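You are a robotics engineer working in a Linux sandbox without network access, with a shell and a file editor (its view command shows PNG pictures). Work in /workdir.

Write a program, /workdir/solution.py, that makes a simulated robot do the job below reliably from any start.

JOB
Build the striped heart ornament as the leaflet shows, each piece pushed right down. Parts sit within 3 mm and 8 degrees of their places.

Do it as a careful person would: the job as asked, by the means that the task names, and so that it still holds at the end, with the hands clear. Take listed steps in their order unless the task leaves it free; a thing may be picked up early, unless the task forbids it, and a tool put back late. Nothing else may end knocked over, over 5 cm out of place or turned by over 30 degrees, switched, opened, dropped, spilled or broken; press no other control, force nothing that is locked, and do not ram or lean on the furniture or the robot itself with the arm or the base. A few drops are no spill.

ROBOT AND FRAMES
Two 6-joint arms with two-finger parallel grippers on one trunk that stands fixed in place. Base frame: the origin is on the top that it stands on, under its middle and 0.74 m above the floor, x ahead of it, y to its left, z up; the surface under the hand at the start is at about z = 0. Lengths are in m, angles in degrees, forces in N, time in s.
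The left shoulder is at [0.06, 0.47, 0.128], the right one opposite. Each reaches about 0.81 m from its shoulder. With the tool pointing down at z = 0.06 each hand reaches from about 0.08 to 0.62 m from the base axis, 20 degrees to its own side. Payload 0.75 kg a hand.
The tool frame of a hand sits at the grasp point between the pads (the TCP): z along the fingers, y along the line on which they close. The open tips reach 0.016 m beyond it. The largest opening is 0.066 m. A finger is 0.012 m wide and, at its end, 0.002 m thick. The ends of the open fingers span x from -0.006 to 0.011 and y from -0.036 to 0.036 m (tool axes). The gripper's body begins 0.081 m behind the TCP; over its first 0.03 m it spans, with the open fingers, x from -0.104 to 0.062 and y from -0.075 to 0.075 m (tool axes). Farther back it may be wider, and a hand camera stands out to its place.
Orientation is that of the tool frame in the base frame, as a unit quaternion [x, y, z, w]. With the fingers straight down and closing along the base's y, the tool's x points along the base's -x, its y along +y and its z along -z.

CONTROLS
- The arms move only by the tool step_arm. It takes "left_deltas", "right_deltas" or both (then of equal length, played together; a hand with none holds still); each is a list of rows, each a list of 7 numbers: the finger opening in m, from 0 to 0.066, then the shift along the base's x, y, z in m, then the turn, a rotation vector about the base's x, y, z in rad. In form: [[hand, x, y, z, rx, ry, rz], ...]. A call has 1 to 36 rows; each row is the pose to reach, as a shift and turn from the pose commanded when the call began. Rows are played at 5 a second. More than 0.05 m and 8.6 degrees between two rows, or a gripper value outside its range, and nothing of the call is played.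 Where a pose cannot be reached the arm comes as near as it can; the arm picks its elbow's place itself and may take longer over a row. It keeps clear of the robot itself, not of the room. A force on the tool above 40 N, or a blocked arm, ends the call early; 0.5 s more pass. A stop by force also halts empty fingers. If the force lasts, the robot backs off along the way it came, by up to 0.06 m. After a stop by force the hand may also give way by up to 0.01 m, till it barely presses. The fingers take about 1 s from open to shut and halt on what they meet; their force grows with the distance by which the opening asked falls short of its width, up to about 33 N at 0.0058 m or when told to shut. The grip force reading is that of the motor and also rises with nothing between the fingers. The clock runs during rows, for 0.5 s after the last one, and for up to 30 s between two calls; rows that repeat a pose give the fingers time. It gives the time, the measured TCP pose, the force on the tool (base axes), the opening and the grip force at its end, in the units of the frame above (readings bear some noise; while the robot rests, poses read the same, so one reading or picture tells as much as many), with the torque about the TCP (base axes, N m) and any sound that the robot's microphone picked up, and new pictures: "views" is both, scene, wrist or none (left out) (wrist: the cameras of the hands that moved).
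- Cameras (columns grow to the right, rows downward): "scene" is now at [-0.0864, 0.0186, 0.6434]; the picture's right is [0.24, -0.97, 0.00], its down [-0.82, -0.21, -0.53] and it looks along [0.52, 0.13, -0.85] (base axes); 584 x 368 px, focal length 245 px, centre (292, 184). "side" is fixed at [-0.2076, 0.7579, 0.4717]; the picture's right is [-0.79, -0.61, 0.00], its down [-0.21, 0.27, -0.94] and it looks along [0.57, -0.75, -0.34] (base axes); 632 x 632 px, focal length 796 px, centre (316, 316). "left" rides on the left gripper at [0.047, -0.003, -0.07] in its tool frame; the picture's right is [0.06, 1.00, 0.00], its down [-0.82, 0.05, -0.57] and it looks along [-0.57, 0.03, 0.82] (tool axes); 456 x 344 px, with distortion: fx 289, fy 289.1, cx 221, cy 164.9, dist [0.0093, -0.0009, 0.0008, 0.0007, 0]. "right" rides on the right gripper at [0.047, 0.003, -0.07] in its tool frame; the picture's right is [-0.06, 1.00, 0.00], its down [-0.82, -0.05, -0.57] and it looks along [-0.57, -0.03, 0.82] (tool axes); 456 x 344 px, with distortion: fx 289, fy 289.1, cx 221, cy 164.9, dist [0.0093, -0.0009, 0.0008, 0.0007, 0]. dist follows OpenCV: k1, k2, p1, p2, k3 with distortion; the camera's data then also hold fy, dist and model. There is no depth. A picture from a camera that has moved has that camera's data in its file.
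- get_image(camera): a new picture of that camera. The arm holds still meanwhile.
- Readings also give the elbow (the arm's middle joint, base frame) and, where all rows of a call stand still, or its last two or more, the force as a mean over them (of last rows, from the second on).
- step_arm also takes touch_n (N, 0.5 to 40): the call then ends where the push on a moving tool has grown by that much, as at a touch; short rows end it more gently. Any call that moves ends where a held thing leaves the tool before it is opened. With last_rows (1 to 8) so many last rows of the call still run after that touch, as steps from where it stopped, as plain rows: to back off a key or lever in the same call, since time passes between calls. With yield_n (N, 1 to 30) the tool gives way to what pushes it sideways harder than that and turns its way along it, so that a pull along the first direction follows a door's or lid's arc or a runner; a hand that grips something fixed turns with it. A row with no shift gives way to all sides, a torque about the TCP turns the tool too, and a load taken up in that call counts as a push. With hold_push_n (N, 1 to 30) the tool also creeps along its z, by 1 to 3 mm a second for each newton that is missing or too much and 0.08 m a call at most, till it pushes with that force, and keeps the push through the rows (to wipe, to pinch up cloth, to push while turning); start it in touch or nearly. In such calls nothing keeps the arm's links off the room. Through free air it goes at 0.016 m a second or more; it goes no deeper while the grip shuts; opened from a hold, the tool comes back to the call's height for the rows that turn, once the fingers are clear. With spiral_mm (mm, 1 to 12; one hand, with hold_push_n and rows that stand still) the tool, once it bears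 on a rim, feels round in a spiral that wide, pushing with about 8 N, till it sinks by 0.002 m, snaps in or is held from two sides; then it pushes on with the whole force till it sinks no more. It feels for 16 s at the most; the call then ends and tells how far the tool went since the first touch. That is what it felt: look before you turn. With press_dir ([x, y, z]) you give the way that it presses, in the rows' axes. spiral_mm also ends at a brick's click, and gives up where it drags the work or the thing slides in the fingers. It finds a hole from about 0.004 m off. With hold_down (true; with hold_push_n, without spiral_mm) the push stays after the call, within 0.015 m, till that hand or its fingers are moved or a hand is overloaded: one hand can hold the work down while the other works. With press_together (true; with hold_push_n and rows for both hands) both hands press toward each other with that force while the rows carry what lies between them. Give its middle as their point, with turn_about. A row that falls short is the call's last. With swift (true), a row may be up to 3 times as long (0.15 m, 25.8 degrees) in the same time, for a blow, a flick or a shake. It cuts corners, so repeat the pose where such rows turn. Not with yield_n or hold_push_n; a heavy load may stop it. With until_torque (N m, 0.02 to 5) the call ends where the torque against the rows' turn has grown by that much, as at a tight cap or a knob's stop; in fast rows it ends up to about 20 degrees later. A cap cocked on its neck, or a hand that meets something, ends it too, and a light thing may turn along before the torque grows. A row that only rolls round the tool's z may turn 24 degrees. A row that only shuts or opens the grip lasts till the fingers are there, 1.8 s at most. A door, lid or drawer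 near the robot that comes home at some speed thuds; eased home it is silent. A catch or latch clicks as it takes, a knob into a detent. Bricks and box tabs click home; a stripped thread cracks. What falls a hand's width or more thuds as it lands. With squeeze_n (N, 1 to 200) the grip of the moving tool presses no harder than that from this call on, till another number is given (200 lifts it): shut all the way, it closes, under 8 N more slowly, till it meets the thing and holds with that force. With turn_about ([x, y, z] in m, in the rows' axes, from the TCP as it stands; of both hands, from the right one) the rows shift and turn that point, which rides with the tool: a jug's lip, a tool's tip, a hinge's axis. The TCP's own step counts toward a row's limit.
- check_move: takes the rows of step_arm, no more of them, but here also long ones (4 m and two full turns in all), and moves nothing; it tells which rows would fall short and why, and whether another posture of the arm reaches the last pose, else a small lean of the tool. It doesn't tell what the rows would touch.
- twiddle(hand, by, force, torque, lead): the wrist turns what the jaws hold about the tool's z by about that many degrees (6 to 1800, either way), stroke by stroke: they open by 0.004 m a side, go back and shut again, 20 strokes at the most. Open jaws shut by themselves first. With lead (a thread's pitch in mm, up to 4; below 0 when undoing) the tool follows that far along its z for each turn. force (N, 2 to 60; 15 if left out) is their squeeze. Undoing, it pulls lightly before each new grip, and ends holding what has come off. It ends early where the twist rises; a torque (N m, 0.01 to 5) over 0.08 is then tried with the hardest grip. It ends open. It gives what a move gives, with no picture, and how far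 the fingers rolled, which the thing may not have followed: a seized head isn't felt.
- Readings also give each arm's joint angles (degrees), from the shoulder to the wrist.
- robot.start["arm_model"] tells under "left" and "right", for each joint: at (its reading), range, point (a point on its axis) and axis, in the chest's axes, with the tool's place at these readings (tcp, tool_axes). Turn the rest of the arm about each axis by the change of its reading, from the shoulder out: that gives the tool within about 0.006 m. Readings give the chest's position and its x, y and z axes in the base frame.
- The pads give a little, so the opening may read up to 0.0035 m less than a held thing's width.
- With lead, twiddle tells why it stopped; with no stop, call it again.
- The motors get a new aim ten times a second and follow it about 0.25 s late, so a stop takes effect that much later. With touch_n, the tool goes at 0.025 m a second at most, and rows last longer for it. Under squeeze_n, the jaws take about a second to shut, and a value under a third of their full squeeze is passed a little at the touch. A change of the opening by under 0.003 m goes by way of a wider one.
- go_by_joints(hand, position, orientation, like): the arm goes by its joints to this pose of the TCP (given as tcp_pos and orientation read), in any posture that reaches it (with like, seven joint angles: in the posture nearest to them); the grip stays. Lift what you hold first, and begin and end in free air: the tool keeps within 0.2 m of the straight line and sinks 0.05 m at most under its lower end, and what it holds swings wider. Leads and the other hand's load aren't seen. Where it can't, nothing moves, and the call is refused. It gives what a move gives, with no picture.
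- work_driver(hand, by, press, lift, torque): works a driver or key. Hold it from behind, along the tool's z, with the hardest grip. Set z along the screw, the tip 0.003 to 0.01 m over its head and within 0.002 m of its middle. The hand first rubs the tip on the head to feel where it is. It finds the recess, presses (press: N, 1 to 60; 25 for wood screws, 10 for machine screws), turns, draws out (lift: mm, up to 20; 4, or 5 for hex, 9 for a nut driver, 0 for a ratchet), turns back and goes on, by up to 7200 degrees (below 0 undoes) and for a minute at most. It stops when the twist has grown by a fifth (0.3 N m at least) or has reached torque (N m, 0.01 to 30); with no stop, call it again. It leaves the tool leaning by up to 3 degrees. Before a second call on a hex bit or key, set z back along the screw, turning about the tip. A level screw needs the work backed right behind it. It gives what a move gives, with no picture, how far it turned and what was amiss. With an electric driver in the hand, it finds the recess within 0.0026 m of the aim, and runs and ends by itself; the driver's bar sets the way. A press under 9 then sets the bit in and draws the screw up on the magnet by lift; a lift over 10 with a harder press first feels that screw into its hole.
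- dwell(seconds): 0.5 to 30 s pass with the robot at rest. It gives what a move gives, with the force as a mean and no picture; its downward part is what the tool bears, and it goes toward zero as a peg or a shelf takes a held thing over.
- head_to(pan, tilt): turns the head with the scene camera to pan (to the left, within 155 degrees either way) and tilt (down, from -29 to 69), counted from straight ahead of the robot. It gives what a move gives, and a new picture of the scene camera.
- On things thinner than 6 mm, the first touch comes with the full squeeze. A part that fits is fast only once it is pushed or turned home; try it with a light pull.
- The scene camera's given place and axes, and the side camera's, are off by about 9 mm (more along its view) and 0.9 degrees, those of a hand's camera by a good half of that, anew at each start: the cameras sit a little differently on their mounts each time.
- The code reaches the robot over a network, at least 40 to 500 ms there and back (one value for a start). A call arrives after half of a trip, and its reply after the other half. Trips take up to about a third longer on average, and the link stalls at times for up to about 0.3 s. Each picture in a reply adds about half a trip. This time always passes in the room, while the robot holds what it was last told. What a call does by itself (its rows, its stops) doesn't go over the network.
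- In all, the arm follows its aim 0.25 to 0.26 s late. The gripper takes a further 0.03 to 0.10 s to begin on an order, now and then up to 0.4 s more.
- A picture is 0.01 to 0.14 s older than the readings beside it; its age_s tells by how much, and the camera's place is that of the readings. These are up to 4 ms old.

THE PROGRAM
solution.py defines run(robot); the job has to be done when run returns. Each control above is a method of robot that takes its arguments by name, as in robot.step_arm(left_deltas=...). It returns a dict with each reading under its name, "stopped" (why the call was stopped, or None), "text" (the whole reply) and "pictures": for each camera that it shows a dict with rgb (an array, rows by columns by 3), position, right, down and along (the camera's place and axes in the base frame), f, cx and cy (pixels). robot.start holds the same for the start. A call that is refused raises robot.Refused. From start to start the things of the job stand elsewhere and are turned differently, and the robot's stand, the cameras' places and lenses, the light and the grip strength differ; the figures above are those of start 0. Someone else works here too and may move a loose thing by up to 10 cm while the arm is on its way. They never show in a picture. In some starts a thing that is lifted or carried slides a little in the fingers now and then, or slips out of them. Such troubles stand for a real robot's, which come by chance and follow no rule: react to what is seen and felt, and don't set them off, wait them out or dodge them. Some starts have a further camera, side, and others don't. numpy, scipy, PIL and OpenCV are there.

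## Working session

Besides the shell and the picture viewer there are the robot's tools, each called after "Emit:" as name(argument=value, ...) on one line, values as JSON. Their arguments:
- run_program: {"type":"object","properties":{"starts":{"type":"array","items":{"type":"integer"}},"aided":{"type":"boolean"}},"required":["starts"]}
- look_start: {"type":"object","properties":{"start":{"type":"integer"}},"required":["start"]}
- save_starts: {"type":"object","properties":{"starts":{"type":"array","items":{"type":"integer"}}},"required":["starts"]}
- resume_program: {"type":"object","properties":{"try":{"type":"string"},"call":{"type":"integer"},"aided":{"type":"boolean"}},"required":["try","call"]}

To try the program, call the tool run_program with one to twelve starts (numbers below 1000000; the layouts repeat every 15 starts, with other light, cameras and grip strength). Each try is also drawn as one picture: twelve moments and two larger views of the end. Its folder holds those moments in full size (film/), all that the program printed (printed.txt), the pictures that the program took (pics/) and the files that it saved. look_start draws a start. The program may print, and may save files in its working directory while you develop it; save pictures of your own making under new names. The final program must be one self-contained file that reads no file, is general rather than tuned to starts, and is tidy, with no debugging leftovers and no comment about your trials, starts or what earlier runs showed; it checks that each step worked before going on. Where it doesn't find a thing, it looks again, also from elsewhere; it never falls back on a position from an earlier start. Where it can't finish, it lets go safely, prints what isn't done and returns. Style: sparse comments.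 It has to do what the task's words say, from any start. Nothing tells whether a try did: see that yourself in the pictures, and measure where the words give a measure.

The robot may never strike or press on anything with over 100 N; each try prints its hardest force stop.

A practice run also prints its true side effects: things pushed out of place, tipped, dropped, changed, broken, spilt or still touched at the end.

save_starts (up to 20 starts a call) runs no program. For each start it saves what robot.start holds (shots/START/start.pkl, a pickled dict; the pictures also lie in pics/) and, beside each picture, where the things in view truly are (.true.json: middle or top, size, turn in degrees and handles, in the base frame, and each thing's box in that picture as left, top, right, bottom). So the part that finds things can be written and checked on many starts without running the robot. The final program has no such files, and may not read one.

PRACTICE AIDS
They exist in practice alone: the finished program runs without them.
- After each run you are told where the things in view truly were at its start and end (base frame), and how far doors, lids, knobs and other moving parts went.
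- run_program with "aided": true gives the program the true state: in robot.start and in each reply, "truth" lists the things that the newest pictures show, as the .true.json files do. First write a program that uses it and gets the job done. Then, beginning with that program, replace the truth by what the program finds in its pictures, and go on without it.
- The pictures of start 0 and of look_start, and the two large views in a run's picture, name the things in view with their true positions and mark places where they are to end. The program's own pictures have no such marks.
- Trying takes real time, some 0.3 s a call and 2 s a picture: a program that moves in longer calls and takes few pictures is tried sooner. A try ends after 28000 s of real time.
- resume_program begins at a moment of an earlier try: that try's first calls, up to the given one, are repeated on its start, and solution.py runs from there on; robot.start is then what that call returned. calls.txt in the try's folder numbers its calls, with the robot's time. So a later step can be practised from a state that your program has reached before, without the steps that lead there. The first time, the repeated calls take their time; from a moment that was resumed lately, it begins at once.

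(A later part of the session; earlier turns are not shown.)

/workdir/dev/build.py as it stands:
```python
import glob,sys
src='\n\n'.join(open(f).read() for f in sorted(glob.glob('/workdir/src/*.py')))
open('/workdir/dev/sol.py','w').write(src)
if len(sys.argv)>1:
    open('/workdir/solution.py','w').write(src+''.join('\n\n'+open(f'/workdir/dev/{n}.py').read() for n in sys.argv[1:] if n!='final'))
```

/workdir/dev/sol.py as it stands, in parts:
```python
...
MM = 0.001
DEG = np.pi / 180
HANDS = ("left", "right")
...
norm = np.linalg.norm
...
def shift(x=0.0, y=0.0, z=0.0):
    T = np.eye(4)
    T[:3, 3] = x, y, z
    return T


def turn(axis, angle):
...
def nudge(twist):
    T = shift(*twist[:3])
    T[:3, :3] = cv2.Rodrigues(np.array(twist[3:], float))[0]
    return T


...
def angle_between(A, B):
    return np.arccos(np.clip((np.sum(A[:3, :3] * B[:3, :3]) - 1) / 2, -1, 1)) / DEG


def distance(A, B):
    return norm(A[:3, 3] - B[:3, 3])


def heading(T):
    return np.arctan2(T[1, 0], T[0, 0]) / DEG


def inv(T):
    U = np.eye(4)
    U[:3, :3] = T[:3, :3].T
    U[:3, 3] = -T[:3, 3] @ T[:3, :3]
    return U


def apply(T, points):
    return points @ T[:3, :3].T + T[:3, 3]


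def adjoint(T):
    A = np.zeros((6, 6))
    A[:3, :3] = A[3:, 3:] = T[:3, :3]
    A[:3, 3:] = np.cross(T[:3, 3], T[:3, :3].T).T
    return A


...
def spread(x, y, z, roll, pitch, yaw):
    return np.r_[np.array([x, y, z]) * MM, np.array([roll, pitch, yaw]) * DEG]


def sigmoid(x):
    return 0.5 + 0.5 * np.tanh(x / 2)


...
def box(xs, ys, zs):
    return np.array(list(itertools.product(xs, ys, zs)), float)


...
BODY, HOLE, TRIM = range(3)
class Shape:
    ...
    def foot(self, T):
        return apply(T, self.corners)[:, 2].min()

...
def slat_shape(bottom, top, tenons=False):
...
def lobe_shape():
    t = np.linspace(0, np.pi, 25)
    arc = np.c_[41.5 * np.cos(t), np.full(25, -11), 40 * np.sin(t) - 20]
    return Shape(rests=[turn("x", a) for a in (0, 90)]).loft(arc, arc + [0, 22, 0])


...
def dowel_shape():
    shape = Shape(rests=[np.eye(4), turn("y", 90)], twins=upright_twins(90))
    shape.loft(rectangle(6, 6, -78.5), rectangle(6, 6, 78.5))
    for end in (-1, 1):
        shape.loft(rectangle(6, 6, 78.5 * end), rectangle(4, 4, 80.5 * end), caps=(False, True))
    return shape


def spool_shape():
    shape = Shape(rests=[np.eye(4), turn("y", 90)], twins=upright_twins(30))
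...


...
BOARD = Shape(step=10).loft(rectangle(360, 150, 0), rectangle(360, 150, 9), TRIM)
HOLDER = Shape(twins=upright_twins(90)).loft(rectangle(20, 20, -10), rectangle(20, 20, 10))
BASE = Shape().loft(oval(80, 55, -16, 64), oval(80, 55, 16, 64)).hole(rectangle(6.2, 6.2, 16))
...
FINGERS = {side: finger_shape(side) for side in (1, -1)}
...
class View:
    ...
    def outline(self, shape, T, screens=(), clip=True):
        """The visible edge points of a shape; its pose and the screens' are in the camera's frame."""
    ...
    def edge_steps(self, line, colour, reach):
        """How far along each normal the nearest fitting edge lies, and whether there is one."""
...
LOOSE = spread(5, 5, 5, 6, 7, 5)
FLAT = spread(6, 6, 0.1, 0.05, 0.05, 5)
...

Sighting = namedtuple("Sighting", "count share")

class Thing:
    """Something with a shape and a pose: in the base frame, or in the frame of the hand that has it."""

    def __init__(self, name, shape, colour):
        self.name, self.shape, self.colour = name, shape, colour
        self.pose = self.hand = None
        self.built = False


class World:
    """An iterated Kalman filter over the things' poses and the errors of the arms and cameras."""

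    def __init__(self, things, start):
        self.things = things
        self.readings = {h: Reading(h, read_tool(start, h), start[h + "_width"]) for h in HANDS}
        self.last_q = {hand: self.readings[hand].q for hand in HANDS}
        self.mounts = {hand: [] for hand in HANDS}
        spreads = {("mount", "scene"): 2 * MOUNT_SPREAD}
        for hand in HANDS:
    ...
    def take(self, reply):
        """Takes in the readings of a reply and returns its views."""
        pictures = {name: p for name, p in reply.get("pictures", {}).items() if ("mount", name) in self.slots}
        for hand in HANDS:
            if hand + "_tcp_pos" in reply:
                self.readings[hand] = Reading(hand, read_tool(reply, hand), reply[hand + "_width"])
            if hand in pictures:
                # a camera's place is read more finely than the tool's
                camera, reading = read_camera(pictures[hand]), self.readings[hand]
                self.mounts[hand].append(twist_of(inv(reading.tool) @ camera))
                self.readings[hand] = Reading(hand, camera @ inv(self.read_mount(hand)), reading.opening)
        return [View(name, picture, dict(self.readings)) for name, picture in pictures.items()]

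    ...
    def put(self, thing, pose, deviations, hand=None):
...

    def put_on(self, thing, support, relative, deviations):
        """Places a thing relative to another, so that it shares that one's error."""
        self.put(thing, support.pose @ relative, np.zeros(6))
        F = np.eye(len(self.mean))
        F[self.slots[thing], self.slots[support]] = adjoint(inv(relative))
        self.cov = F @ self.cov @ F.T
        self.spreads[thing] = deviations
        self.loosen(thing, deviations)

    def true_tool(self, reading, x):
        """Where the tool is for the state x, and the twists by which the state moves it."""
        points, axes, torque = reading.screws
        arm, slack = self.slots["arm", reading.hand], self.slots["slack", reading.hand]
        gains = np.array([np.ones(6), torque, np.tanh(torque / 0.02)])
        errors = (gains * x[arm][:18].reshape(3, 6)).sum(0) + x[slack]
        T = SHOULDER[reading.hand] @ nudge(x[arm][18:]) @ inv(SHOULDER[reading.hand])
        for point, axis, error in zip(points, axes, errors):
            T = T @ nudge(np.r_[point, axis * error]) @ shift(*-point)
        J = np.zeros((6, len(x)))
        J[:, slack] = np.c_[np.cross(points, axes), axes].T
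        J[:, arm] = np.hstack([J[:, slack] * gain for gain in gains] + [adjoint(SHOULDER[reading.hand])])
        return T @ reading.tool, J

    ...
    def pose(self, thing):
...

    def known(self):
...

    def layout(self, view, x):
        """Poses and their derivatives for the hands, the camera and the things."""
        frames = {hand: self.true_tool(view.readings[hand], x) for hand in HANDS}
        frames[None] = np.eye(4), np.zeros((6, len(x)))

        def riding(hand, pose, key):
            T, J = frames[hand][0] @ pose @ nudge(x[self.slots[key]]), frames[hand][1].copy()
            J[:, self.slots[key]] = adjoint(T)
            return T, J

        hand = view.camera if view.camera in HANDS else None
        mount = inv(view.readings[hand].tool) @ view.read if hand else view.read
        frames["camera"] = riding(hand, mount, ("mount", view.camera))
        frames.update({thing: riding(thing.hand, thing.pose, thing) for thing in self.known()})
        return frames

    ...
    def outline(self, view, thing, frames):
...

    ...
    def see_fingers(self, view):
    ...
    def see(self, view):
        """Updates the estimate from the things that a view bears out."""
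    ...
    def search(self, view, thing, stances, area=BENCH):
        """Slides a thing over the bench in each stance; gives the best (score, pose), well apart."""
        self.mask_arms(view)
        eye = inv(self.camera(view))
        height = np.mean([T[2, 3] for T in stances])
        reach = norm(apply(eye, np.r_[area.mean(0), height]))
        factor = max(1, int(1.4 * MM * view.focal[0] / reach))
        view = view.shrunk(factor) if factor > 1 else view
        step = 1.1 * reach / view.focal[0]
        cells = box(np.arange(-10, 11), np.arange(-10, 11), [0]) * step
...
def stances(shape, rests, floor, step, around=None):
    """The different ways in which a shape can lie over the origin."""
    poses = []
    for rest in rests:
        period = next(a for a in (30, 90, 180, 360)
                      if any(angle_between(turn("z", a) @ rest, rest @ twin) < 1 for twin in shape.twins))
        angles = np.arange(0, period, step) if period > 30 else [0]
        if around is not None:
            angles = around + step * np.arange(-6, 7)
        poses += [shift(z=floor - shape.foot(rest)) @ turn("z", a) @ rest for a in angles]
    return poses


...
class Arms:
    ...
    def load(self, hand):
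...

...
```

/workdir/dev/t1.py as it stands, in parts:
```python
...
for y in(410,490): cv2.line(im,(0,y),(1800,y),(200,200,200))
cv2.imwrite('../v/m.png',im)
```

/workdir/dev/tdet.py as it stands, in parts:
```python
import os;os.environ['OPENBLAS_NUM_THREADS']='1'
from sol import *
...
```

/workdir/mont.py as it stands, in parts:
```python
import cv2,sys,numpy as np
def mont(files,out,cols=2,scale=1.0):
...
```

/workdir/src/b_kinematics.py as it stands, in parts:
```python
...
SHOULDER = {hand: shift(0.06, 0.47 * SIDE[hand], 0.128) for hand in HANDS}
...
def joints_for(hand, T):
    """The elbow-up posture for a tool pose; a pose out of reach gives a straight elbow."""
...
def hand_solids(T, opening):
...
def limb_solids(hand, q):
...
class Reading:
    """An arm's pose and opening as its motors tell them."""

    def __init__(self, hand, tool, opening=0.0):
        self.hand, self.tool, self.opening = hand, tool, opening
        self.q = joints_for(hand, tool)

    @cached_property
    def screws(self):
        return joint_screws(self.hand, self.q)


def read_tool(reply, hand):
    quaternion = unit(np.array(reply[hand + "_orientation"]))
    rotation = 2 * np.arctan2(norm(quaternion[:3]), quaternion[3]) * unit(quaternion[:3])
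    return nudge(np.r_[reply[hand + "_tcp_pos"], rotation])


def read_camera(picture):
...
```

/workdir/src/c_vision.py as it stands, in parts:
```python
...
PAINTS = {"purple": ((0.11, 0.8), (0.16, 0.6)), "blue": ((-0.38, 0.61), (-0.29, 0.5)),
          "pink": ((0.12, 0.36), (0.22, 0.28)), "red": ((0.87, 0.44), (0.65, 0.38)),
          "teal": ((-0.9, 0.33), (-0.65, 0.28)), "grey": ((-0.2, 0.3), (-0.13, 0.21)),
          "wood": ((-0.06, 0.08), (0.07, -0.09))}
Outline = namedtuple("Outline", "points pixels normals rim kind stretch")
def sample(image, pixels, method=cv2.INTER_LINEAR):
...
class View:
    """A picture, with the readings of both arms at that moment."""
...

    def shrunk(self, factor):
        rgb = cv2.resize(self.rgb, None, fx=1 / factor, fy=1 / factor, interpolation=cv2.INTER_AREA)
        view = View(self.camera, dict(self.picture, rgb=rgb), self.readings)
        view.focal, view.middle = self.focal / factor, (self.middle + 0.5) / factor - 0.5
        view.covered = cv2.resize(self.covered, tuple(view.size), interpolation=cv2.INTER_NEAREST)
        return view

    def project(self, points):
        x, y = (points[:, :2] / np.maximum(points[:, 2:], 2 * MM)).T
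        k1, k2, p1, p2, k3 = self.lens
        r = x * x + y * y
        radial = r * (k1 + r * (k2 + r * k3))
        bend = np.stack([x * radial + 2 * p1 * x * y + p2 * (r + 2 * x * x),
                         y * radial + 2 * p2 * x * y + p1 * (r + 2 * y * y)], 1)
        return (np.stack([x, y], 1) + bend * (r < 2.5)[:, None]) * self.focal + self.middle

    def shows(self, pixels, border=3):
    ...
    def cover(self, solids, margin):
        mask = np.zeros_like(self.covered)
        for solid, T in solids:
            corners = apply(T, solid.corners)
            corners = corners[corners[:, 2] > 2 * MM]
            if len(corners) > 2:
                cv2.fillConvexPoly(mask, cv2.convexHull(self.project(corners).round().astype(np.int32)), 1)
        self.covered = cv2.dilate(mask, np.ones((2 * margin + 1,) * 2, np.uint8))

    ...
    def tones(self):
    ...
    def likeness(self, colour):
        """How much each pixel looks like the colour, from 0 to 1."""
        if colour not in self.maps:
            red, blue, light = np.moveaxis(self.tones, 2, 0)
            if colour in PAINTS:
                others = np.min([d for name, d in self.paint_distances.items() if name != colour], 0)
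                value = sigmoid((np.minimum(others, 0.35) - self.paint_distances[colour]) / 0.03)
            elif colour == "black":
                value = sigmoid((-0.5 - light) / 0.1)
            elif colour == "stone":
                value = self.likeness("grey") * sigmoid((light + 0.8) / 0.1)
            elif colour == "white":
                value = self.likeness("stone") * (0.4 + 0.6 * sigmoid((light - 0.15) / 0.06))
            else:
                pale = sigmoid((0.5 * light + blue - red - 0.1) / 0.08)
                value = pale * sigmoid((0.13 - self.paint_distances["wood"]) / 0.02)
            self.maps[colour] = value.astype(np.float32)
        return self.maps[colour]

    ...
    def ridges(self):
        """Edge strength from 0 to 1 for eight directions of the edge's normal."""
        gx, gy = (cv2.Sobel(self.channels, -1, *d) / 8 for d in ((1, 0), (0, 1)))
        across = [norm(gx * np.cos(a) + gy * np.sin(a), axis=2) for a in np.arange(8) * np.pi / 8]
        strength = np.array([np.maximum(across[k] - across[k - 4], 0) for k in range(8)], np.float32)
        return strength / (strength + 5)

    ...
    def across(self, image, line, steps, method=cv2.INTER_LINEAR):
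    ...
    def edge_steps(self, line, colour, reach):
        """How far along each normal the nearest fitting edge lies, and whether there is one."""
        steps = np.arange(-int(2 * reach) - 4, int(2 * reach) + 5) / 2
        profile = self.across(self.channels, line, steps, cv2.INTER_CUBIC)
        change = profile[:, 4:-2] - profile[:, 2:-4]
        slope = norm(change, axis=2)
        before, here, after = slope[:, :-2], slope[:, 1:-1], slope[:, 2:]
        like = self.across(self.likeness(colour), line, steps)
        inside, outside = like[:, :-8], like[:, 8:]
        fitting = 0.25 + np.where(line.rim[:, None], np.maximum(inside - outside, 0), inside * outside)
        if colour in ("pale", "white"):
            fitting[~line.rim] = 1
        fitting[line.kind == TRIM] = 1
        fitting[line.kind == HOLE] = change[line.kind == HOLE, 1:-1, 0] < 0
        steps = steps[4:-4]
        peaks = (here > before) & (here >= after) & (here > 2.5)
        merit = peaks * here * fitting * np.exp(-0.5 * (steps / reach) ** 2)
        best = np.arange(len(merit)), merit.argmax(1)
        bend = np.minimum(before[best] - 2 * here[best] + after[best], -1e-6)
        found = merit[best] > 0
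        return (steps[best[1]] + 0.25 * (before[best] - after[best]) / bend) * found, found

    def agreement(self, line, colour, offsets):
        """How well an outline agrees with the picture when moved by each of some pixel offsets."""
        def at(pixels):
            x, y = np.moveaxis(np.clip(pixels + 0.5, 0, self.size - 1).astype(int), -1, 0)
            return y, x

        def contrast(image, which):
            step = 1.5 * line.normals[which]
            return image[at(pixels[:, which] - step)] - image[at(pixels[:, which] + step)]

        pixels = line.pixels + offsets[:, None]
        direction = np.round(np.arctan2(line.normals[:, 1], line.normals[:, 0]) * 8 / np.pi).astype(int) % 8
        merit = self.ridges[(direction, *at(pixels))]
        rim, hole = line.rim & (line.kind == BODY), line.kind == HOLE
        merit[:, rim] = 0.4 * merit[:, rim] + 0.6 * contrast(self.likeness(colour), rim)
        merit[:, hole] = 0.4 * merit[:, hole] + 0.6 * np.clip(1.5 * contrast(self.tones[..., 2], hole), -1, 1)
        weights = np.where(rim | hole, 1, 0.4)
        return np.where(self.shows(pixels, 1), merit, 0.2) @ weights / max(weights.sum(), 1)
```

```bash
cd /workdir
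cat > dev/dbg.py <<'E'
import os;os.environ['OPENBLAS_NUM_THREADS']='1'
import sys;sys.path.insert(0,'/workdir')
from sol import *
import pickle,json,time,glob
from mont import mont
np.set_printoptions(precision=1,suppress=True,linewidth=200)
def draw(w,v,k=2,things=None,label=''):
    im=cv2.resize(np.ascontiguousarray(v.rgb[...,::-1]).astype(np.uint8),None,fx=k,fy=k,interpolation=cv2.INTER_CUBIC)
    fr=w.layout(v,w.mean)
    for t in things or w.known():
        l=w.outline(v,t,fr)
        if len(l.points)<2: continue
        m,f=v.edge_steps(l,t.colour,2)
        for p,ok in zip(l.pixels,f&(abs(m)<1.2)): cv2.circle(im,tuple(np.int32(((p+.5)*k-.5)*16)),12,(0,255,0) if ok else (0,0,255),-1,cv2.LINE_AA,4)
    cv2.putText(im,label,(4,16),0,.55,(0,255,255),2)
    return im
E
cat > dev/tcal.py <<'E'
from dbg import *
def make_things():
    return [Thing('cast',BASE,'stone'),Thing('purple',slat_shape(26,70),'purple'),Thing('blue',slat_shape(70,110),'blue'),Thing('white',slat_shape(110,142),'white'),Thing('teal',slat_shape(142,162),'teal'),Thing('pink',slat_shape(162,168,True),'pink'),Thing('red',lobe_shape(),'red'),Thing('red',lobe_shape(),'red')]
for s in sys.argv[1:]:
    L=pickle.load(open(f'../runs/010_start{s}/log.pkl','rb'));TH=make_things();w=World(TH,L[0][2]);V0=w.take(L[0][2]);tr=L[0][2]['truth']
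    for h in HANDS: w.mounts[h]*=12
    V=[v for x in L[1:] if x[0]!='err' for v in w.take(x[2])];sc=V.pop(0)
    for t in TH:
        r=[p for _,p in w.search(sc,t,stances(t.shape,t.shape.rests[:1],.009,6)) if all(distance(p,o.pose)>.04 for o in w.known())]
        w.put(t,r[0],FLAT*[3,3,1,1,1,1] if t.shape is BASE else LOOSE*[3,3,1,1,1,1])
    def rep(tag,S,t0):
        print(tag,' '.join(f'{t.name[:2]}{x.count}:{x.share:.2f}' for t,x in S.items()),f'{time.time()-t0:.1f}s')
    t0=time.time();rep('scene',w.see(sc),t0)
    for v in V0:
        if v.camera in HANDS: w.see_fingers(v)
    ims=[]
    for v in V+[sc]:
        t0=time.time();rep(v.camera,w.see(v),t0);ims.append(draw(w,v,1))
    for t in TH:
        c=min([np.array(x['centre']) for x in tr if x['name'].startswith(t.name)],key=lambda c:norm(c-t.pose[:3,3]));print(t.name,(t.pose[:3,3]-c)*1e3,end=' ')
    print();mont(ims[:12],'../v/m.png',4)
E
python3 dev/build.py; cd dev; python3 tcal.py 4
```

```text
scene ca446:0.97 pu146:0.90 bl114:0.89 wh198:0.98 te160:1.00 pi256:0.82 re203:0.98 re211:0.96 0.1s
left ca399:0.95 pu60:0.68 bl178:0.78 wh106:0.38 te78:1.00 re17:0.29 0.2s
left ca435:0.94 pu35:0.97 bl79:0.30 re29:1.00 0.2s
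left ca307:0.97 bl194:0.76 te42:0.93 re168:0.96 0.1s
left ca326:0.96 pu45:0.51 bl163:0.40 te252:0.98 re222:0.75 0.1s
left ca76:1.00 bl215:0.35 te247:0.89 re213:0.92 0.1s
left ca285:0.96 pu115:0.98 bl142:0.39 re5:0.40 0.1s
left ca233:1.00 bl166:0.17 te85:0.98 re209:0.93 0.1s
left ca430:0.95 pu146:0.91 wh234:0.97 pi304:0.77 re170:0.91 0.1s
right ca373:0.91 pu83:0.90 bl163:0.75 wh207:0.94 0.1s
right ca424:0.94 pu110:1.00 bl179:0.71 re112:0.88 0.1s
right ca284:0.96 pu146:0.84 wh141:1.00 pi43:0.42 re209:0.97 0.1s
right ca274:0.41 wh234:0.97 pi323:0.67 0.1s
scene ca442:0.97 pu146:0.92 bl114:0.82 wh198:0.98 te160:1.00 pi256:0.74 re201:0.98 re211:0.95 0.0s
cast [-6.1  0.   0. ] purple [-5.6 -2.5  0.8] blue [-9.6  0.5  2.7] white [-1.1  0.4 -2.9] teal [-10.4   5.5  -1.2] pink [ 0.4 -5.4 -8.2] red [-11.9   4.   -0.2] red [-5.1 -5.2  0.9] 
```

View /workdir/v/m.png

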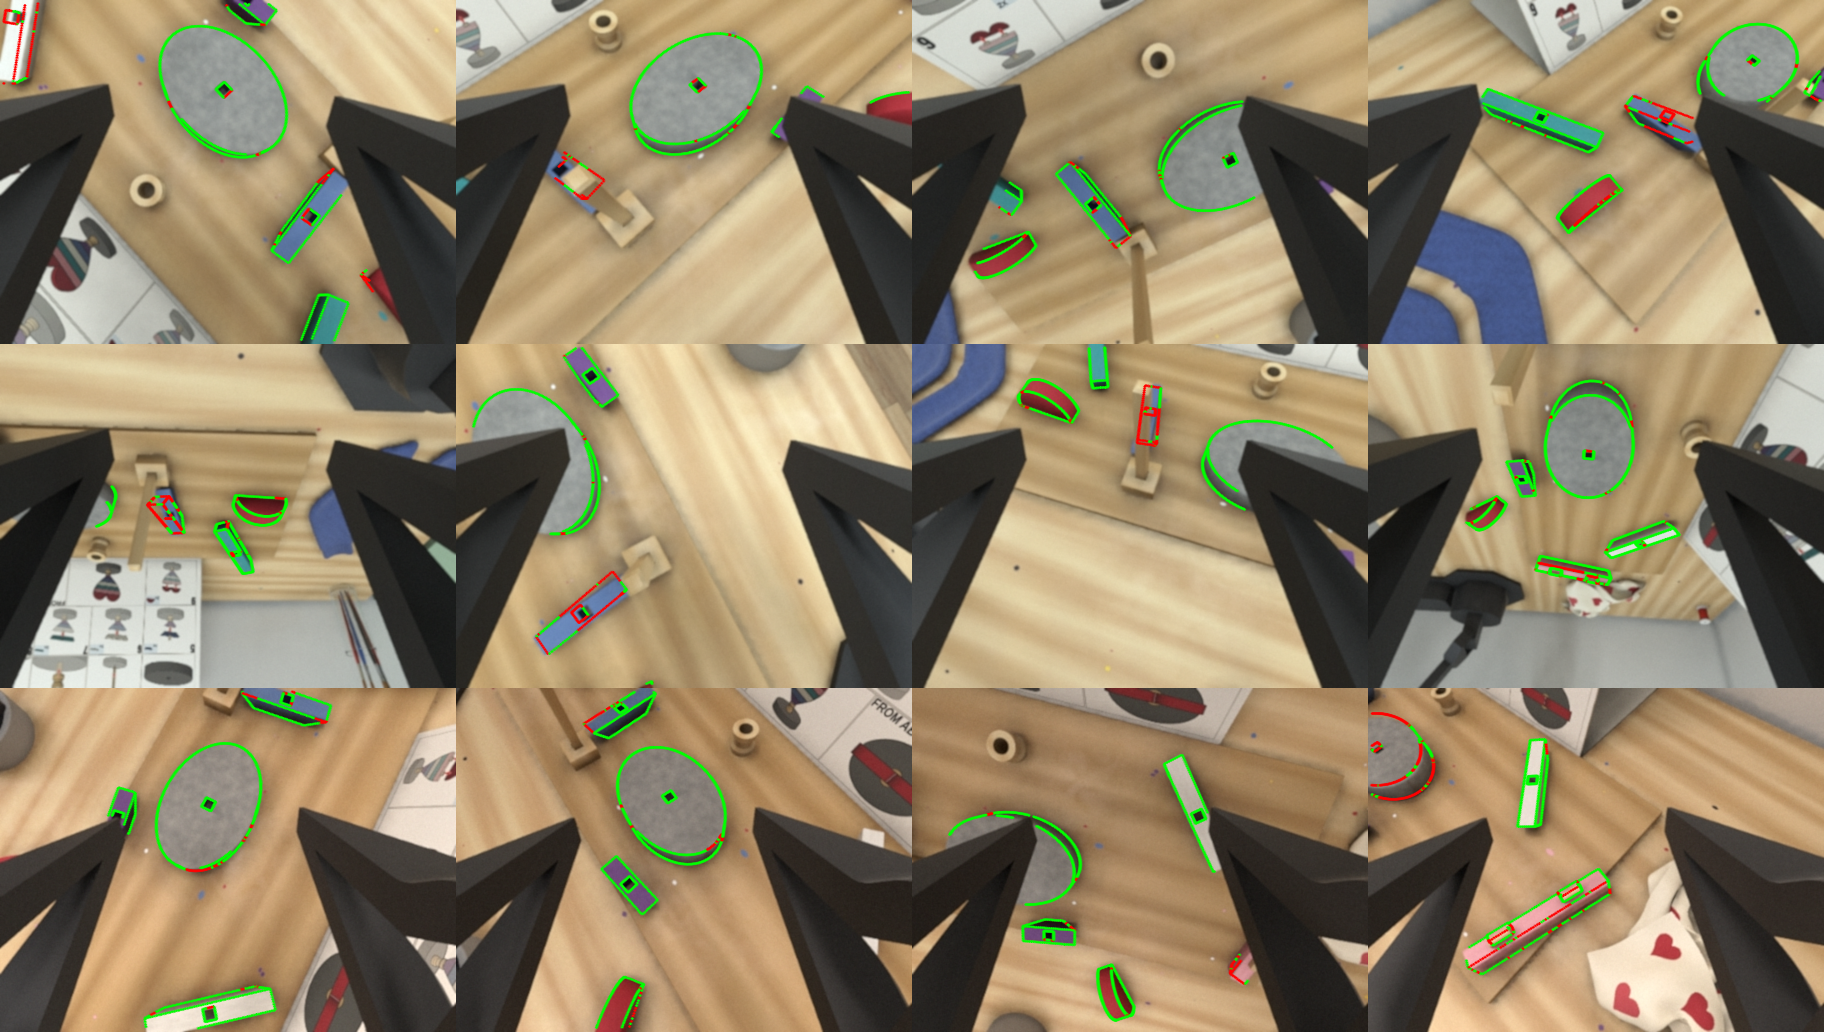

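```bash
cd /workdir && python3 - <<'E'
p='src/b_kinematics.py';s=open(p).read()
s=s.replace('''    """An arm's pose and opening as its motors tell them."""

    def __init__(self, hand, tool, opening=0.0):
        self.hand, self.tool, self.opening = hand, tool, opening
        self.q = joints_for(hand, tool)
''','''    """An arm's pose and opening as its motors tell them, and the slack in its joints just then."""

    def __init__(self, hand, tool, opening, before=None):
        self.hand, self.tool, self.opening = hand, tool, opening
        self.q = joints_for(hand, tool)
        self.slack = before.slack * np.exp(-norm(self.q - before.q) / 25) if before else np.zeros(6)
''')
open(p,'w').write(s)
p='src/c_vision.py';s=open(p).read()
i=s.index('    def agreement(')
s=s[:i]+'''    def agreement(self, line, colour, shifts):
        """For each of some shifts of an outline: the shares of it that agree and that are in view."""
        def at(pixels):
            x, y = (np.clip(pixels[..., k] + 0.5, 0, self.size[k] - 1).astype(int) for k in (0, 1))
            return y * self.size[0] + x

        def contrast(image, which):
            step = 1.5 * line.normals[which]
            return image.take(at(pixels[:, which] - step)) - image.take(at(pixels[:, which] + step))

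        moved = line.points + shifts[:, None]
        pixels = line.pixels + self.focal * (moved[..., :2] / moved[..., 2:] - line.points[:, :2] / line.points[:, 2:])
        places = at(pixels)
        direction = np.round(np.arctan2(line.normals[:, 1], line.normals[:, 0]) * 8 / np.pi).astype(int) % 8
        merit = self.ridges.take(direction * self.covered.size + places)
        rim, hole = line.rim & (line.kind == BODY), line.kind == HOLE
        if colour:
            merit[:, rim] = 0.4 * merit[:, rim] + 0.6 * contrast(self.likeness(colour), rim)
        merit[:, hole] = 0.4 * merit[:, hole] + 0.6 * np.clip(1.5 * contrast(self.light, hole), -1, 1)
        weights = np.where(rim | hole, 1, 0.4)
        seen = (self.covered.take(places) == 0) * weights / weights.sum()
        return np.array([(seen * merit).sum(1), seen.sum(1)])
'''
s=s.replace('''        self.covered = cv2.dilate(mask,''','''        mask[[0, -1]] = mask[:, [0, -1]] = 1
        self.covered = cv2.dilate(mask,''')
s=s.replace('''            elif colour == "white":
                value = self.likeness("stone") * (0.4 + 0.6 * sigmoid((light - 0.15) / 0.06))
            else:
                pale = sigmoid((0.5 * light + blue - red - 0.1) / 0.08)
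                value = pale * sigmoid((0.13 - self.paint_distances["wood"]) / 0.02)
''','''            else:
                value = self.likeness("stone") * (0.4 + 0.6 * sigmoid((self.light - 0.15) / 0.06))
''').replace("            red, blue, light = np.moveaxis(self.tones, 2, 0)\n","").replace("(-0.5 - light)","(-0.5 - self.light)").replace("((light + 0.8)","((self.light + 0.8)")
s=s.replace('''    @cached_property
    def paint_distances''','''    @cached_property
    def light(self):
        return self.tones[..., 2].copy()

    @cached_property
    def paint_distances''')
s=s.replace('''        like = self.across(self.likeness(colour), line, steps)
        inside, outside = like[:, :-8], like[:, 8:]
        fitting = 0.25 + np.where(line.rim[:, None], np.maximum(inside - outside, 0), inside * outside)
        if colour in ("pale", "white"):
            fitting[~line.rim] = 1
''','''        fitting = np.ones(here.shape)
        if colour:
            like = self.across(self.likeness(colour), line, steps)
            inside, outside = like[:, :-8], like[:, 8:]
            fitting = 0.25 + np.where(line.rim[:, None], np.maximum(inside - outside, 0), inside * outside)
        if colour == "white":
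            fitting[~line.rim] = 1
''')
s=s.replace('''    def agreement(''','''    def confirms(self, line, colour):
        """Which points of an outline lie on an edge, with the thing's colour on the right side only."""
        moves, found = self.edge_steps(line, colour, 2)
        found &= np.abs(moves) < 1 + 0.15 * MM * self.focal[0] / line.points[:, 2]
        if colour in PAINTS:
            like = self.across(self.likeness(colour), line, np.array([-4.0, -2, 2, 4]))
            painted = (like[:, :3].max(1) > 0.3) & ~(line.rim & (like[:, 2:].min(1) > 0.6))
            found &= painted | (line.kind != BODY)
        return found

    def agreement(''')
i=s.index('    def shrunk');j=s.index('    def project');s=s[:i]+s[j:]
s=s.replace('''        strength = np.array([np.maximum(across[k] - across[k - 4], 0) for k in range(8)], np.float32)
''','''        strength = np.array([np.maximum(across[k] - across[k - 4], 0) for k in range(8)], np.float32)
''')
open(p,'w').write(s)
E
cat > src/d_world.py <<'E'
# ---------------------------------------------------------------- estimate

ARM_SPREAD = np.r_[np.array([0.7, 0.7, 0.7, 2.5, 2.5, 2.5]) * DEG,      # joint zeros
                   np.array([0.01, 0.15, 0.2, 0.6, 0.6, 0.6]) * DEG,    # sag for each N m
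                   np.array([0.01, 0.1, 0.1, 0.2, 0.2, 0.5]) * DEG,     # play
                   spread(8, 8, 5, 0.7, 0.7, 0.7)]                      # foot
SLACK_SPREAD = np.array([0.03, 0.03, 0.03, 0.08, 0.08, 0.15]) * DEG
MOUNT_SPREAD = spread(3, 3, 6, 0.4, 0.4, 0.5)
LOOSE = spread(5, 5, 5, 4, 7, 5)
FLAT = spread(6, 6, 0.1, 0.05, 0.05, 5)
BENCH = np.array([[0.0, -0.52], [0.66, 0.52]])

Sighting = namedtuple("Sighting", "count share")
Fit = namedtuple("Fit", "states cov sightings")
UNSIGHTED = Sighting(0, 0.0)


class Thing:
    """Something with a shape and a pose: in the base frame, or in the frame of the hand that has it."""

    def __init__(self, name, shape, colour=None, tracked=True):
        self.name, self.shape, self.colour, self.tracked = name, shape, colour, tracked
        self.pose = self.hand = None


class World:
    """An iterated Kalman filter over the things' poses and the errors of the arms and cameras."""

    def __init__(self, things, start):
        self.things, self.surveyed = things, False
        self.readings = {hand: Reading(hand, read_tool(start, hand), start[hand + "_width"]) for hand in HANDS}
        self.read_mounts = {}
        self.spreads = {"slack": SLACK_SPREAD, ("mount", "scene"): 2 * MOUNT_SPREAD}
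        for hand in HANDS:
            self.spreads.update({("arm", hand): ARM_SPREAD, ("mount", hand): MOUNT_SPREAD})
        self.spreads.update({thing: LOOSE for thing in things})
        ends = np.cumsum([len(s) for s in self.spreads.values()])
        self.slots = {key: slice(end - len(s), end) for (key, s), end in zip(self.spreads.items(), ends)}
        self.mean = np.zeros(ends[-1])
        self.cov = self.first_cov()

    def first_cov(self):
        return np.diag(np.concatenate(list(self.spreads.values())) ** 2)

    def take(self, reply):
        """Takes in the readings of a reply and returns its views."""
        pictures = {name: p for name, p in reply.get("pictures", {}).items() if ("mount", name) in self.slots}
        for hand in HANDS:
            before = self.readings[hand]
            tool = read_tool(reply, hand) if hand + "_tcp_pos" in reply else before.tool
            if hand in pictures:
                # a camera's place is read more finely than the tool's
                camera = read_camera(pictures[hand])
                tool = camera @ inv(self.read_mounts.setdefault(hand, inv(tool) @ camera))
            self.readings[hand] = Reading(hand, tool, reply.get(hand + "_width", before.opening), before)
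        return [View(name, picture, dict(self.readings)) for name, picture in pictures.items()]

    def mount(self, hand):
        return self.read_mounts[hand] @ nudge(self.mean[self.slots["mount", hand]])

    def loosen(self, key, deviations, about=np.eye(4)):
        A = adjoint(about) * deviations
        self.cov[self.slots[key], self.slots[key]] += A @ A.T

    def put(self, thing, pose, deviations, hand=None, about=np.eye(4)):
        thing.pose, thing.hand = pose, hand
        self.spreads[thing] = deviations
        self.cov[self.slots[thing], :] = self.cov[:, self.slots[thing]] = 0
        self.loosen(thing, deviations, about)

    def put_on(self, thing, support, relative, deviations, about=np.eye(4)):
        """Places a thing relative to another, so that it shares that one's error."""
        self.put(thing, support.pose @ relative, deviations, about=about)
        F = np.eye(len(self.mean))
        F[self.slots[thing], self.slots[support]] = adjoint(inv(relative))
        self.cov = F @ self.cov @ F.T

    def true_tool(self, reading, x, slack=0):
        """Where the tool is for the state x, and the twists by which the state moves it."""
        points, axes, torque = reading.screws
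        arm, shoulder = self.slots["arm", reading.hand], SHOULDER[reading.hand]
        gains = np.array([np.ones(6), torque, np.tanh(torque / 0.02)])
        errors = (gains * x[arm][:18].reshape(3, 6)).sum(0) + reading.slack + slack * x[self.slots["slack"]]
        T = shoulder @ nudge(x[arm][18:]) @ inv(shoulder)
        for point, axis, error in zip(points, axes, errors):
            T = T @ nudge(np.r_[point, axis * error]) @ shift(*-point)
        screws, J = np.c_[np.cross(points, axes), axes].T, np.zeros((6, len(x)))
        J[:, self.slots["slack"]] = slack * screws
        J[:, arm] = np.hstack([screws * gain for gain in gains] + [adjoint(shoulder)])
        return T @ reading.tool, J

    def tool(self, hand):
        return self.true_tool(self.readings[hand], self.mean)[0]

    def as_read(self, hand, T):
        """What the motors read when the tool truly has the pose T."""
        read = T
        for _ in range(3):
            read = read @ inv(self.true_tool(Reading(hand, read, 0, self.readings[hand]), self.mean)[0]) @ T
        return read

    def pose(self, thing):
        return self.tool(thing.hand) @ thing.pose if thing.hand else thing.pose

    def known(self):
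        return [thing for thing in self.things if thing.pose is not None]

    def tracked(self):
        return [thing for thing in self.known() if thing.tracked]

    def layout(self, view, x):
        """Poses and their derivatives for the hands, the camera and the things."""
        frames = {hand: self.true_tool(view.readings[hand], x, hand == view.camera) for hand in HANDS}
        frames[None] = np.eye(4), np.zeros((6, len(x)))

        def riding(hand, pose, key):
            T, J = frames[hand][0] @ pose @ nudge(x[self.slots[key]]), frames[hand][1].copy()
            J[:, self.slots[key]] = adjoint(T)
            return T, J

        hand = view.camera if view.camera in HANDS else None
        frames["camera"] = riding(hand, self.read_mounts[hand] if hand else view.read, ("mount", view.camera))
        frames.update({thing: riding(thing.hand, thing.pose, thing) for thing in self.known()})
        return frames

    def camera(self, view):
        return self.layout(view, self.mean)["camera"][0]

    def mask_arms(self, view):
        frames = self.layout(view, self.mean)
        solids = []
        for hand, reading in view.readings.items():
            parts = hand_solids(frames[hand][0], reading.opening)
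            solids += parts[:2] if hand == view.camera else parts + limb_solids(hand, reading.q)
        view.cover([(solid, inv(frames["camera"][0]) @ T) for solid, T in solids], 2)

    def outline(self, view, thing, frames):
        eye = inv(frames["camera"][0])
        screens = [part for other in self.known() if other is not thing and other.shape is not BOARD
                   for part in other.shape.at(eye @ frames[other][0])]
        return view.outline(thing.shape, eye @ frames[thing][0], screens)

    def measure(self, view, line, colour, A, reach):
        """Seeks an outline's edges as far off as its doubt asks for, but within reach."""
        p = line.points
        pull = np.c_[line.normals, -(line.normals * p[:, :2]).sum(1) / p[:, 2]] * view.focal[0] / p[:, 2:]
        rows = np.c_[pull, np.cross(p, pull)]
        span = min(reach, 2.5 + 3 * np.sqrt(((rows @ (A @ self.cov @ A.T)) * rows).sum(1).max()))
        moves, found = (view.colour_steps if colour and span > 6 else view.edge_steps)(line, colour, span)
        shared = np.bincount(line.stretch, found)[line.stretch]
        bias = 0.06 + (0.08 * MM * view.focal[0] / p[:, 2]) ** 2
        return rows, moves, found / (0.15 + shared * bias) / max(1, span / 3) ** 2, span

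    def solve(self, views, subjects, reach=60.0, trust=1.0, guess=None):
        """Fits the state, with a slack for each view; subjects gives (outline, colour, derivative)."""
        size, count = len(self.mean), len(views)
        places = {view: np.r_[size + 6 * k:size + 6 * k + 6, 6:size] for k, view in enumerate(views)}
        torques = np.array([view.readings.get(view.camera, view.readings["left"]).screws[2] for view in views])
        slack = (SLACK_SPREAD * (1 + 1.5 * (np.abs(torques) < 0.03))).ravel()
        mean = np.r_[self.mean, np.zeros(6 * count)]
        prior = np.diag(np.r_[np.zeros(size), slack ** -2])
        prior[:size, :size] = np.linalg.inv(self.cov)
        x, finishing = mean if guess is None else np.r_[guess, np.zeros(6 * count)], 2
        while finishing:
            terms = []
            for view, place in places.items():
                frames = self.layout(view, x[place])
                camera, camera_J = frames["camera"]
                for line, colour, J in subjects(view, frames):
                    if len(line.points) >= 4:
                        A = adjoint(inv(camera)) @ (J - camera_J)
                        used = A.any(0)
                        terms.append((place[used], A[:, used], *self.measure(view, line, colour, A, reach)))
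            step = np.zeros(len(x))
            for sharpness in (1, 3, 4):
                information, gradient = prior.copy(), prior @ (mean - x)
                for used, A, rows, moves, weights, span in terms:
                    weights = trust * weights / (1 + ((moves - rows @ (A @ step[used])) * sharpness / span) ** 2)
                    information[np.ix_(used, used)] += A.T @ (rows.T @ (rows * weights[:, None])) @ A
                    gradient[used] += A.T @ (rows.T @ (weights * moves))
                step = np.linalg.solve(information, gradient)
            x = x + step
            reach = max(2, 0.7 * max([term[-1] for term in terms], default=0))
            finishing -= reach == 2
        cov = np.linalg.inv(information)[:size, :size]
        return {view: x[place] for view, place in places.items()}, (cov + cov.T) / 2

    def fit(self, views, things, **options):
        """The best state for some views, and how much of each thing's outline bears it out."""
        def subjects(view, frames):
            return [(self.outline(view, thing, frames), thing.colour, frames[thing][1]) for thing in things]

        states, cov = self.solve(views, subjects, **options)
        return Fit(states, cov, self.sightings(states, things))

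    def sightings(self, states, things):
        found = {thing: [] for thing in things}
        for view, x in states.items():
            frames = self.layout(view, x)
            for thing in things:
                line = self.outline(view, thing, frames)
                if len(line.points) >= 4:
                    found[thing].extend(view.confirms(line, thing.colour))
        return {thing: Sighting(len(points), np.mean(points)) if points else UNSIGHTED for thing, points in found.items()}

    def accept(self, states, cov, _=None):
        for view, x in states.items():
            if view.camera in HANDS:
                view.readings[view.camera].slack += x[self.slots["slack"]]
        for thing in self.known():
            thing.pose = thing.pose @ nudge(x[self.slots[thing]])
        self.mean, self.cov = x.copy(), cov
        for key in self.things + ["slack"]:
            self.mean[self.slots[key]] = 0

    def see_fingers(self, view):
        def fingers(view, frames):
            tool, J = frames[view.camera]
            T, half = inv(frames["camera"][0]) @ tool, view.readings[view.camera].opening / 2
            return [(view.outline(shape, T @ shift(y=side * half)), "black", J) for side, shape in FINGERS.items()]

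        view.cover([], 0)
        self.accept(*self.solve([view], fingers))

    def see(self, views, things=None, **options):
        """Updates the estimate from the things that some views bear out."""
        for view in views:
            self.mask_arms(view)
        first = fit = self.fit(views, things or self.tracked(), **options)
        agreeing = [thing for thing, sighting in fit.sightings.items() if sighting.share > 0.55 or not sighting.count]
        if len(agreeing) < len(fit.sightings):
            fit = self.fit(views, agreeing, **options)
        self.accept(*fit)
        return first.sightings | fit.sightings

    def recalibrate(self, finger_views, views):
        """Fits everything afresh to all views at once."""
        guess, self.mean, self.cov = self.mean, np.zeros(len(self.mean)), self.first_cov()
        for view in finger_views + views:
            for reading in view.readings.values():
                reading.slack[:] = 0
        for view in finger_views:
            self.see_fingers(view)
        fit = self.fit(views, self.tracked(), guess=guess, reach=12)
        good = [thing for thing, sighting in fit.sightings.items() if sighting.share > 0.7]
        self.accept(*(self.fit(views, good, guess=guess, reach=12) if 2 < len(good) < len(fit.sightings) else fit))
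        return fit.sightings

    def search(self, views, thing, stances, area=BENCH, step=2 * MM):
        """Slides a thing over the bench in each stance; gives the best (score, pose), well apart."""
        eyes = {view: inv(self.camera(view)) for view in views}
        lift = np.array([0, 0, np.mean([T[2, 3] for T in stances])])
        cells = box(np.arange(-10, 11), np.arange(-10, 11), [0]) * step
        painted = {view: cv2.dilate(cv2.blur(view.likeness(thing.colour), (3, 3)), np.ones((11, 11)))
                   if thing.colour else np.ones_like(view.light) for view in views}

        def scores(lines, shifts, points):
            agreeing, seen = sum(view.agreement(Outline(*[column[::1 + len(column) // points] for column in line]),
                                                thing.colour, shifts @ eyes[view][:3, :3].T) for view, line in lines)
            return agreeing / (seen + 0.3 * len(views) ** 0.5)

        found = []
        for tile in box(*[np.arange(low + 10 * step, high + 10 * step, 21 * step) for low, high in area.T], [0]):
            likely = {}
            for view, eye in eyes.items():
                pixels = view.project(apply(eye, tile + cells + lift))
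                likely[view] = view.shows(pixels) & (sample(painted[view], pixels[None])[0] > 0.5)
            shifts = cells[np.any(list(likely.values()), 0)]
            for stance in stances if len(shifts) else ():
                lines = [(view, view.outline(thing.shape, eye @ shift(*tile) @ stance, clip=False))
                         for view, eye in eyes.items() if likely[view].any()]
                short = shifts[np.argsort(-scores(lines, shifts, 30))[:12]]
                final = scores(lines, short, 200)
                found.append((final.max(), shift(*tile + short[final.argmax()]) @ stance))
        best = []
        for score, pose in sorted(found, key=lambda pair: -pair[0]):
            if len(best) < 5 and all(distance(pose, other) > 0.03 for _, other in best):
                best.append((score, pose))
        return best


def stances(shape, rests, floors, step, around=None):
    """The different ways in which a shape can lie over the origin."""
    poses = []
    for rest in rests:
        period = next(a for a in (30, 90, 180, 360)
                      if any(angle_between(turn("z", a) @ rest, rest @ twin) < 1 for twin in shape.twins))
        angles = np.arange(0, period, step) if period > 30 else [0]
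        if around is not None:
            angles = around + step * np.arange(-3, 4)
        poses += [shift(z=floor - shape.foot(rest)) @ turn("z", a) @ rest for a in angles for floor in floors]
    return poses
E
cat > dev/tcal.py <<'E'
from dbg import *
def make_things():
    return [Thing('cast',BASE,'stone'),Thing('purple',slat_shape(26,70),'purple'),Thing('blue',slat_shape(70,110),'blue'),Thing('white',slat_shape(110,142),'white'),Thing('teal',slat_shape(142,162),'teal'),Thing('pink',slat_shape(162,168,True),'pink'),Thing('red',lobe_shape(),'red'),Thing('red',lobe_shape(),'red'),Thing('square',dowel_shape()),Thing('wooden',spool_shape()),Thing('holder',HOLDER),Thing('heart',BOARD,tracked=False)]
for s in sys.argv[1:]:
    L=pickle.load(open(f'../runs/010_start{s}/log.pkl','rb'));TH=make_things();w=World(TH,L[0][2]);V0=[v for v in w.take(L[0][2]) if v.camera in HANDS];tr=L[0][2]['truth']
    V=[v for x in L[1:] if x[0]!='err' for v in w.take(x[2])];sc=V.pop(0);w.mask_arms(sc);t0=time.time()
    for t in TH[:8]:
        r=[p for _,p in w.search([sc],t,stances(t.shape,t.shape.rests[:1],[.009],6),step=.0025) if all(distance(p,o.pose)>.04 for o in w.known())]
        w.put(t,r[0],FLAT if t.shape is BASE else LOOSE)
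    def rep(tag,S):
        global t0
        print(tag,' '.join(f'{t.name[:2]}{x.count}:{x.share:.2f}' for t,x in S.items()),f'{time.time()-t0:.1f}s');t0=time.time()
    rep(s+' scene',w.see([sc],trust=.03))
    for v in V0: w.see_fingers(v)
    for v in V: w.see([v],trust=.03)
    rep('all',w.recalibrate(V0,V+[sc]))
    for t in TH[8:]:
        if t.shape is BOARD: r=w.search(V+[sc],t,stances(t.shape,t.shape.rests[:1],[0],.5,heading(TH[0].pose)),TH[0].pose[:2,3]+np.array([[-.12],[.12]]))
        else: r=w.search(V+[sc],t,stances(t.shape,t.shape.rests[:1],[0,.009],22.5))
        w.put(t,r[0][1],LOOSE);print('  ',t.name,[round(x[0],2).item() for x in r[:3]],(r[0][1]-TH[0].pose)[:3,3]*1e3,f'{time.time()-t0:.1f}s');t0=time.time()
    rep('all',w.recalibrate(V0,V+[sc]))
    B=[x for x in tr if x['name'].startswith('cast')][0];G=shift(*B['centre'])@turn('z',90)@inv(TH[0].pose)
    for t in TH[:10]:
        p=(G@t.pose)[:3,3];c=min([np.array(x['centre']) for x in tr if x['name'].startswith(t.name)],key=lambda c:norm(c-p));print(t.name[:2],(p-c)*1e3,end=' ')
    print((G@TH[10].pose)[:3,3]*1e3);mont([draw(w,v,1) for v in V[:12]],'../v/m.png',4)
E
python3 dev/build.py; cd dev; python3 tcal.py 0 8 10 > /tmp/a.txt & python3 tcal.py 12 4; wait; cat /tmp/a.txt
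```

```text
12 scene ca454:0.75 pu146:0.38 bl194:0.64 wh234:0.84 te261:0.97 pi303:0.97 re185:0.75 re143:0.87 20.0s
all ca4584:0.90 pu1013:0.31 bl1311:0.85 wh1123:0.91 te2033:0.96 pi1758:0.92 re809:0.86 re1013:0.87 7.1s
   square [0.36, 0.22, 0.21] [-57.1 146.1  64.5] 29.5s
   wooden [0.43, 0.29, 0.29] [ -97.1 -189.9    1. ] 10.8s
   holder [0.35, 0.28, 0.26] [-57.1 146.1  -6. ] 23.6s
   heart [0.34, 0.32, 0.31] [ 40.   2. -25.] 3.6s
all ca4490:0.93 pu1001:0.30 bl1169:0.95 wh1076:0.92 te1998:0.98 pi1760:0.92 re808:0.84 re1014:0.87 sq1154:0.89 wo1228:0.77 ho738:0.83 3.1s
ca [0. 0. 0.] pu [-1.4  5.8  9.6] bl [-0.5  1.3  1. ] wh [ 0.3 -2.9 -1.1] te [1.  1.3 0.2] pi [ 1.3 -1.9 -6.9] re [ 3.9 -2.2 -1.8] re [-2.9 -0.9 -1.1] sq [-1.   0.5  2.2] wo [-0.3 -2.2  0.3] [254.1 180.8  19.6]
4 scene ca446:0.97 pu146:0.88 bl141:0.74 wh198:0.98 te160:1.00 pi265:0.68 re205:0.98 re211:0.93 17.4s
all ca4284:0.92 pu892:0.88 bl1614:0.83 wh1155:0.97 te858:0.95 pi941:0.85 re1027:0.90 re724:0.94 3.9s
   square [0.4, 0.27, 0.25] [-55.1 144.9  64.5] 22.7s
   wooden [0.49, 0.34, 0.31] [130.9  24.9   1. ] 7.1s
   holder [0.4, 0.29, 0.28] [-55.1 144.9  -6. ] 16.3s
   heart [0.41, 0.4, 0.38] [ 40.   2. -25.] 3.2s
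all ca4281:0.92 pu870:0.90 bl1434:0.91 wh1156:0.97 te864:0.95 pi937:0.85 re1027:0.89 re719:0.93 sq1198:0.89 wo2092:0.76 ho689:0.83 1.5s
ca [0. 0. 0.] pu [-0.7 -1.1  0.5] bl [-0.5  1.4  0.4] wh [ 1.5 -2.1 -2.2] te [ 0.2  2.6 -0. ] pi [ 1.1 -2.6 -7.4] re [-0.7  3.2  0.9] re [-2.2 -2.5 -0.3] sq [-0.5  0.3  2.5] wo [0.6 0.6 0.4] [254.  180.8  19.9]
0 scene ca446:0.95 pu110:0.95 bl114:0.97 wh141:0.96 te261:0.70 pi256:0.82 re210:0.96 re206:0.94 19.9s
all ca4638:0.97 pu823:0.95 bl641:0.94 wh672:0.87 te1666:0.94 pi1338:0.90 re2074:0.95 re1340:0.93 3.8s
   square [0.44, 0.3, 0.29] [-54.9 145.5  64.5] 24.6s
   wooden [0.47, 0.34, 0.32] [-226.9  -82.5   -8. ] 10.2s
   holder [0.45, 0.33, 0.33] [-54.9 145.5  -6. ] 23.5s
   heart [0.43, 0.39, 0.37] [ 40.   2. -25.] 4.0s
all ca4551:0.97 pu823:0.95 bl641:0.94 wh672:0.86 te1620:0.95 pi1340:0.90 re2074:0.95 re1296:0.96 sq1088:0.95 wo667:0.89 ho787:0.91 2.5s
ca [0. 0. 0.] pu [ 1.9 -1.2 -0.5] bl [ 0.5  3.5 -0.1] wh [ 3.5 -1.7 -1.7] te [-1.2  1.   1. ] pi [ 0.6 -3.1 -6.9] re [-1.1 -0.5  0.4] re [-0.3  1.8  0.3] sq [-0.6  1.1  1.8] wo [-1.6 -2.   0.7] [254.  181.2  19.6]
8 scene ca442:0.97 pu110:0.90 bl180:0.93 wh234:0.88 te225:0.98 pi256:0.77 re143:0.98 re199:0.95 22.3s
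all ca4193:0.94 pu1434:0.94 bl1186:0.86 wh1072:0.87 te805:0.97 pi1533:0.86 re1464:0.85 re2070:0.91 4.3s
   square [0.35, 0.21, 0.2] [-55.8 146.2  64.5] 26.9s
   wooden [0.34, 0.32, 0.28] [ -3.8 162.2   1. ] 9.4s
   holder [0.39, 0.28, 0.28] [-55.8 146.2  -6. ] 19.7s
   heart [0.37, 0.36, 0.34] [ 40.  52. -25.] 3.9s
all ca4160:0.94 pu1433:0.94 bl1187:0.86 wh1070:0.87 te805:0.97 pi1535:0.86 re1417:0.88 re2012:0.93 sq1110:0.90 wo1347:0.76 ho793:0.83 2.3s
ca [0. 0. 0.] pu [ 1.  -0.8 -0.6] bl [0.2 2.5 0.8] wh [-1.4 -1.8  0.1] te [1.8 2.6 0.9] pi [-0.7 -2.6 -6.7] re [-0.5  1.3  0.3] re [1.1 0.5 0.3] sq [-0.3  0.9  2.4] wo [0.2 1.7 1.5] [254.4 181.3  19.8]
10 scene ca446:0.97 pu110:0.98 bl150:0.99 wh234:0.77 te225:0.99 pi274:0.79 re199:0.88 re205:0.98 21.1s
all ca5510:0.96 pu847:0.95 bl1379:0.93 wh1931:0.64 te1177:0.98 pi2677:0.85 re2247:0.94 re1074:0.92 5.4s
   square [0.36, 0.27, 0.24] [-55.1 146.   64.5] 25.2s
   wooden [0.46, 0.29, 0.28] [  50.9 -144.     1. ] 8.9s
   holder [0.4, 0.32, 0.3] [-55.1 146.   -6. ] 22.9s
   heart [0.43, 0.41, 0.38] [ 40.   4. -25.] 4.7s
all ca5464:0.97 pu849:0.96 bl1356:0.94 wh1938:0.65 te1167:0.99 pi2660:0.85 re2248:0.94 re1026:0.95 sq1081:0.90 wo2261:0.80 ho937:0.85 3.9s
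ca [0. 0. 0.] pu [ 1.3 -2.2 -0.7] bl [-0.8  1.6  0.5] wh [-1.9 -4.1  8.3] te [ 1.6  2.5 -0.5] pi [ 0.2 -2.  -6.7] re [ 1.2 -0.  -0.3] re [-0.2  2.7  0.5] sq [-0.3  1.1  2.4] wo [ 0.7 -1.2  0.5] [254.4  81.2  19.6]
```

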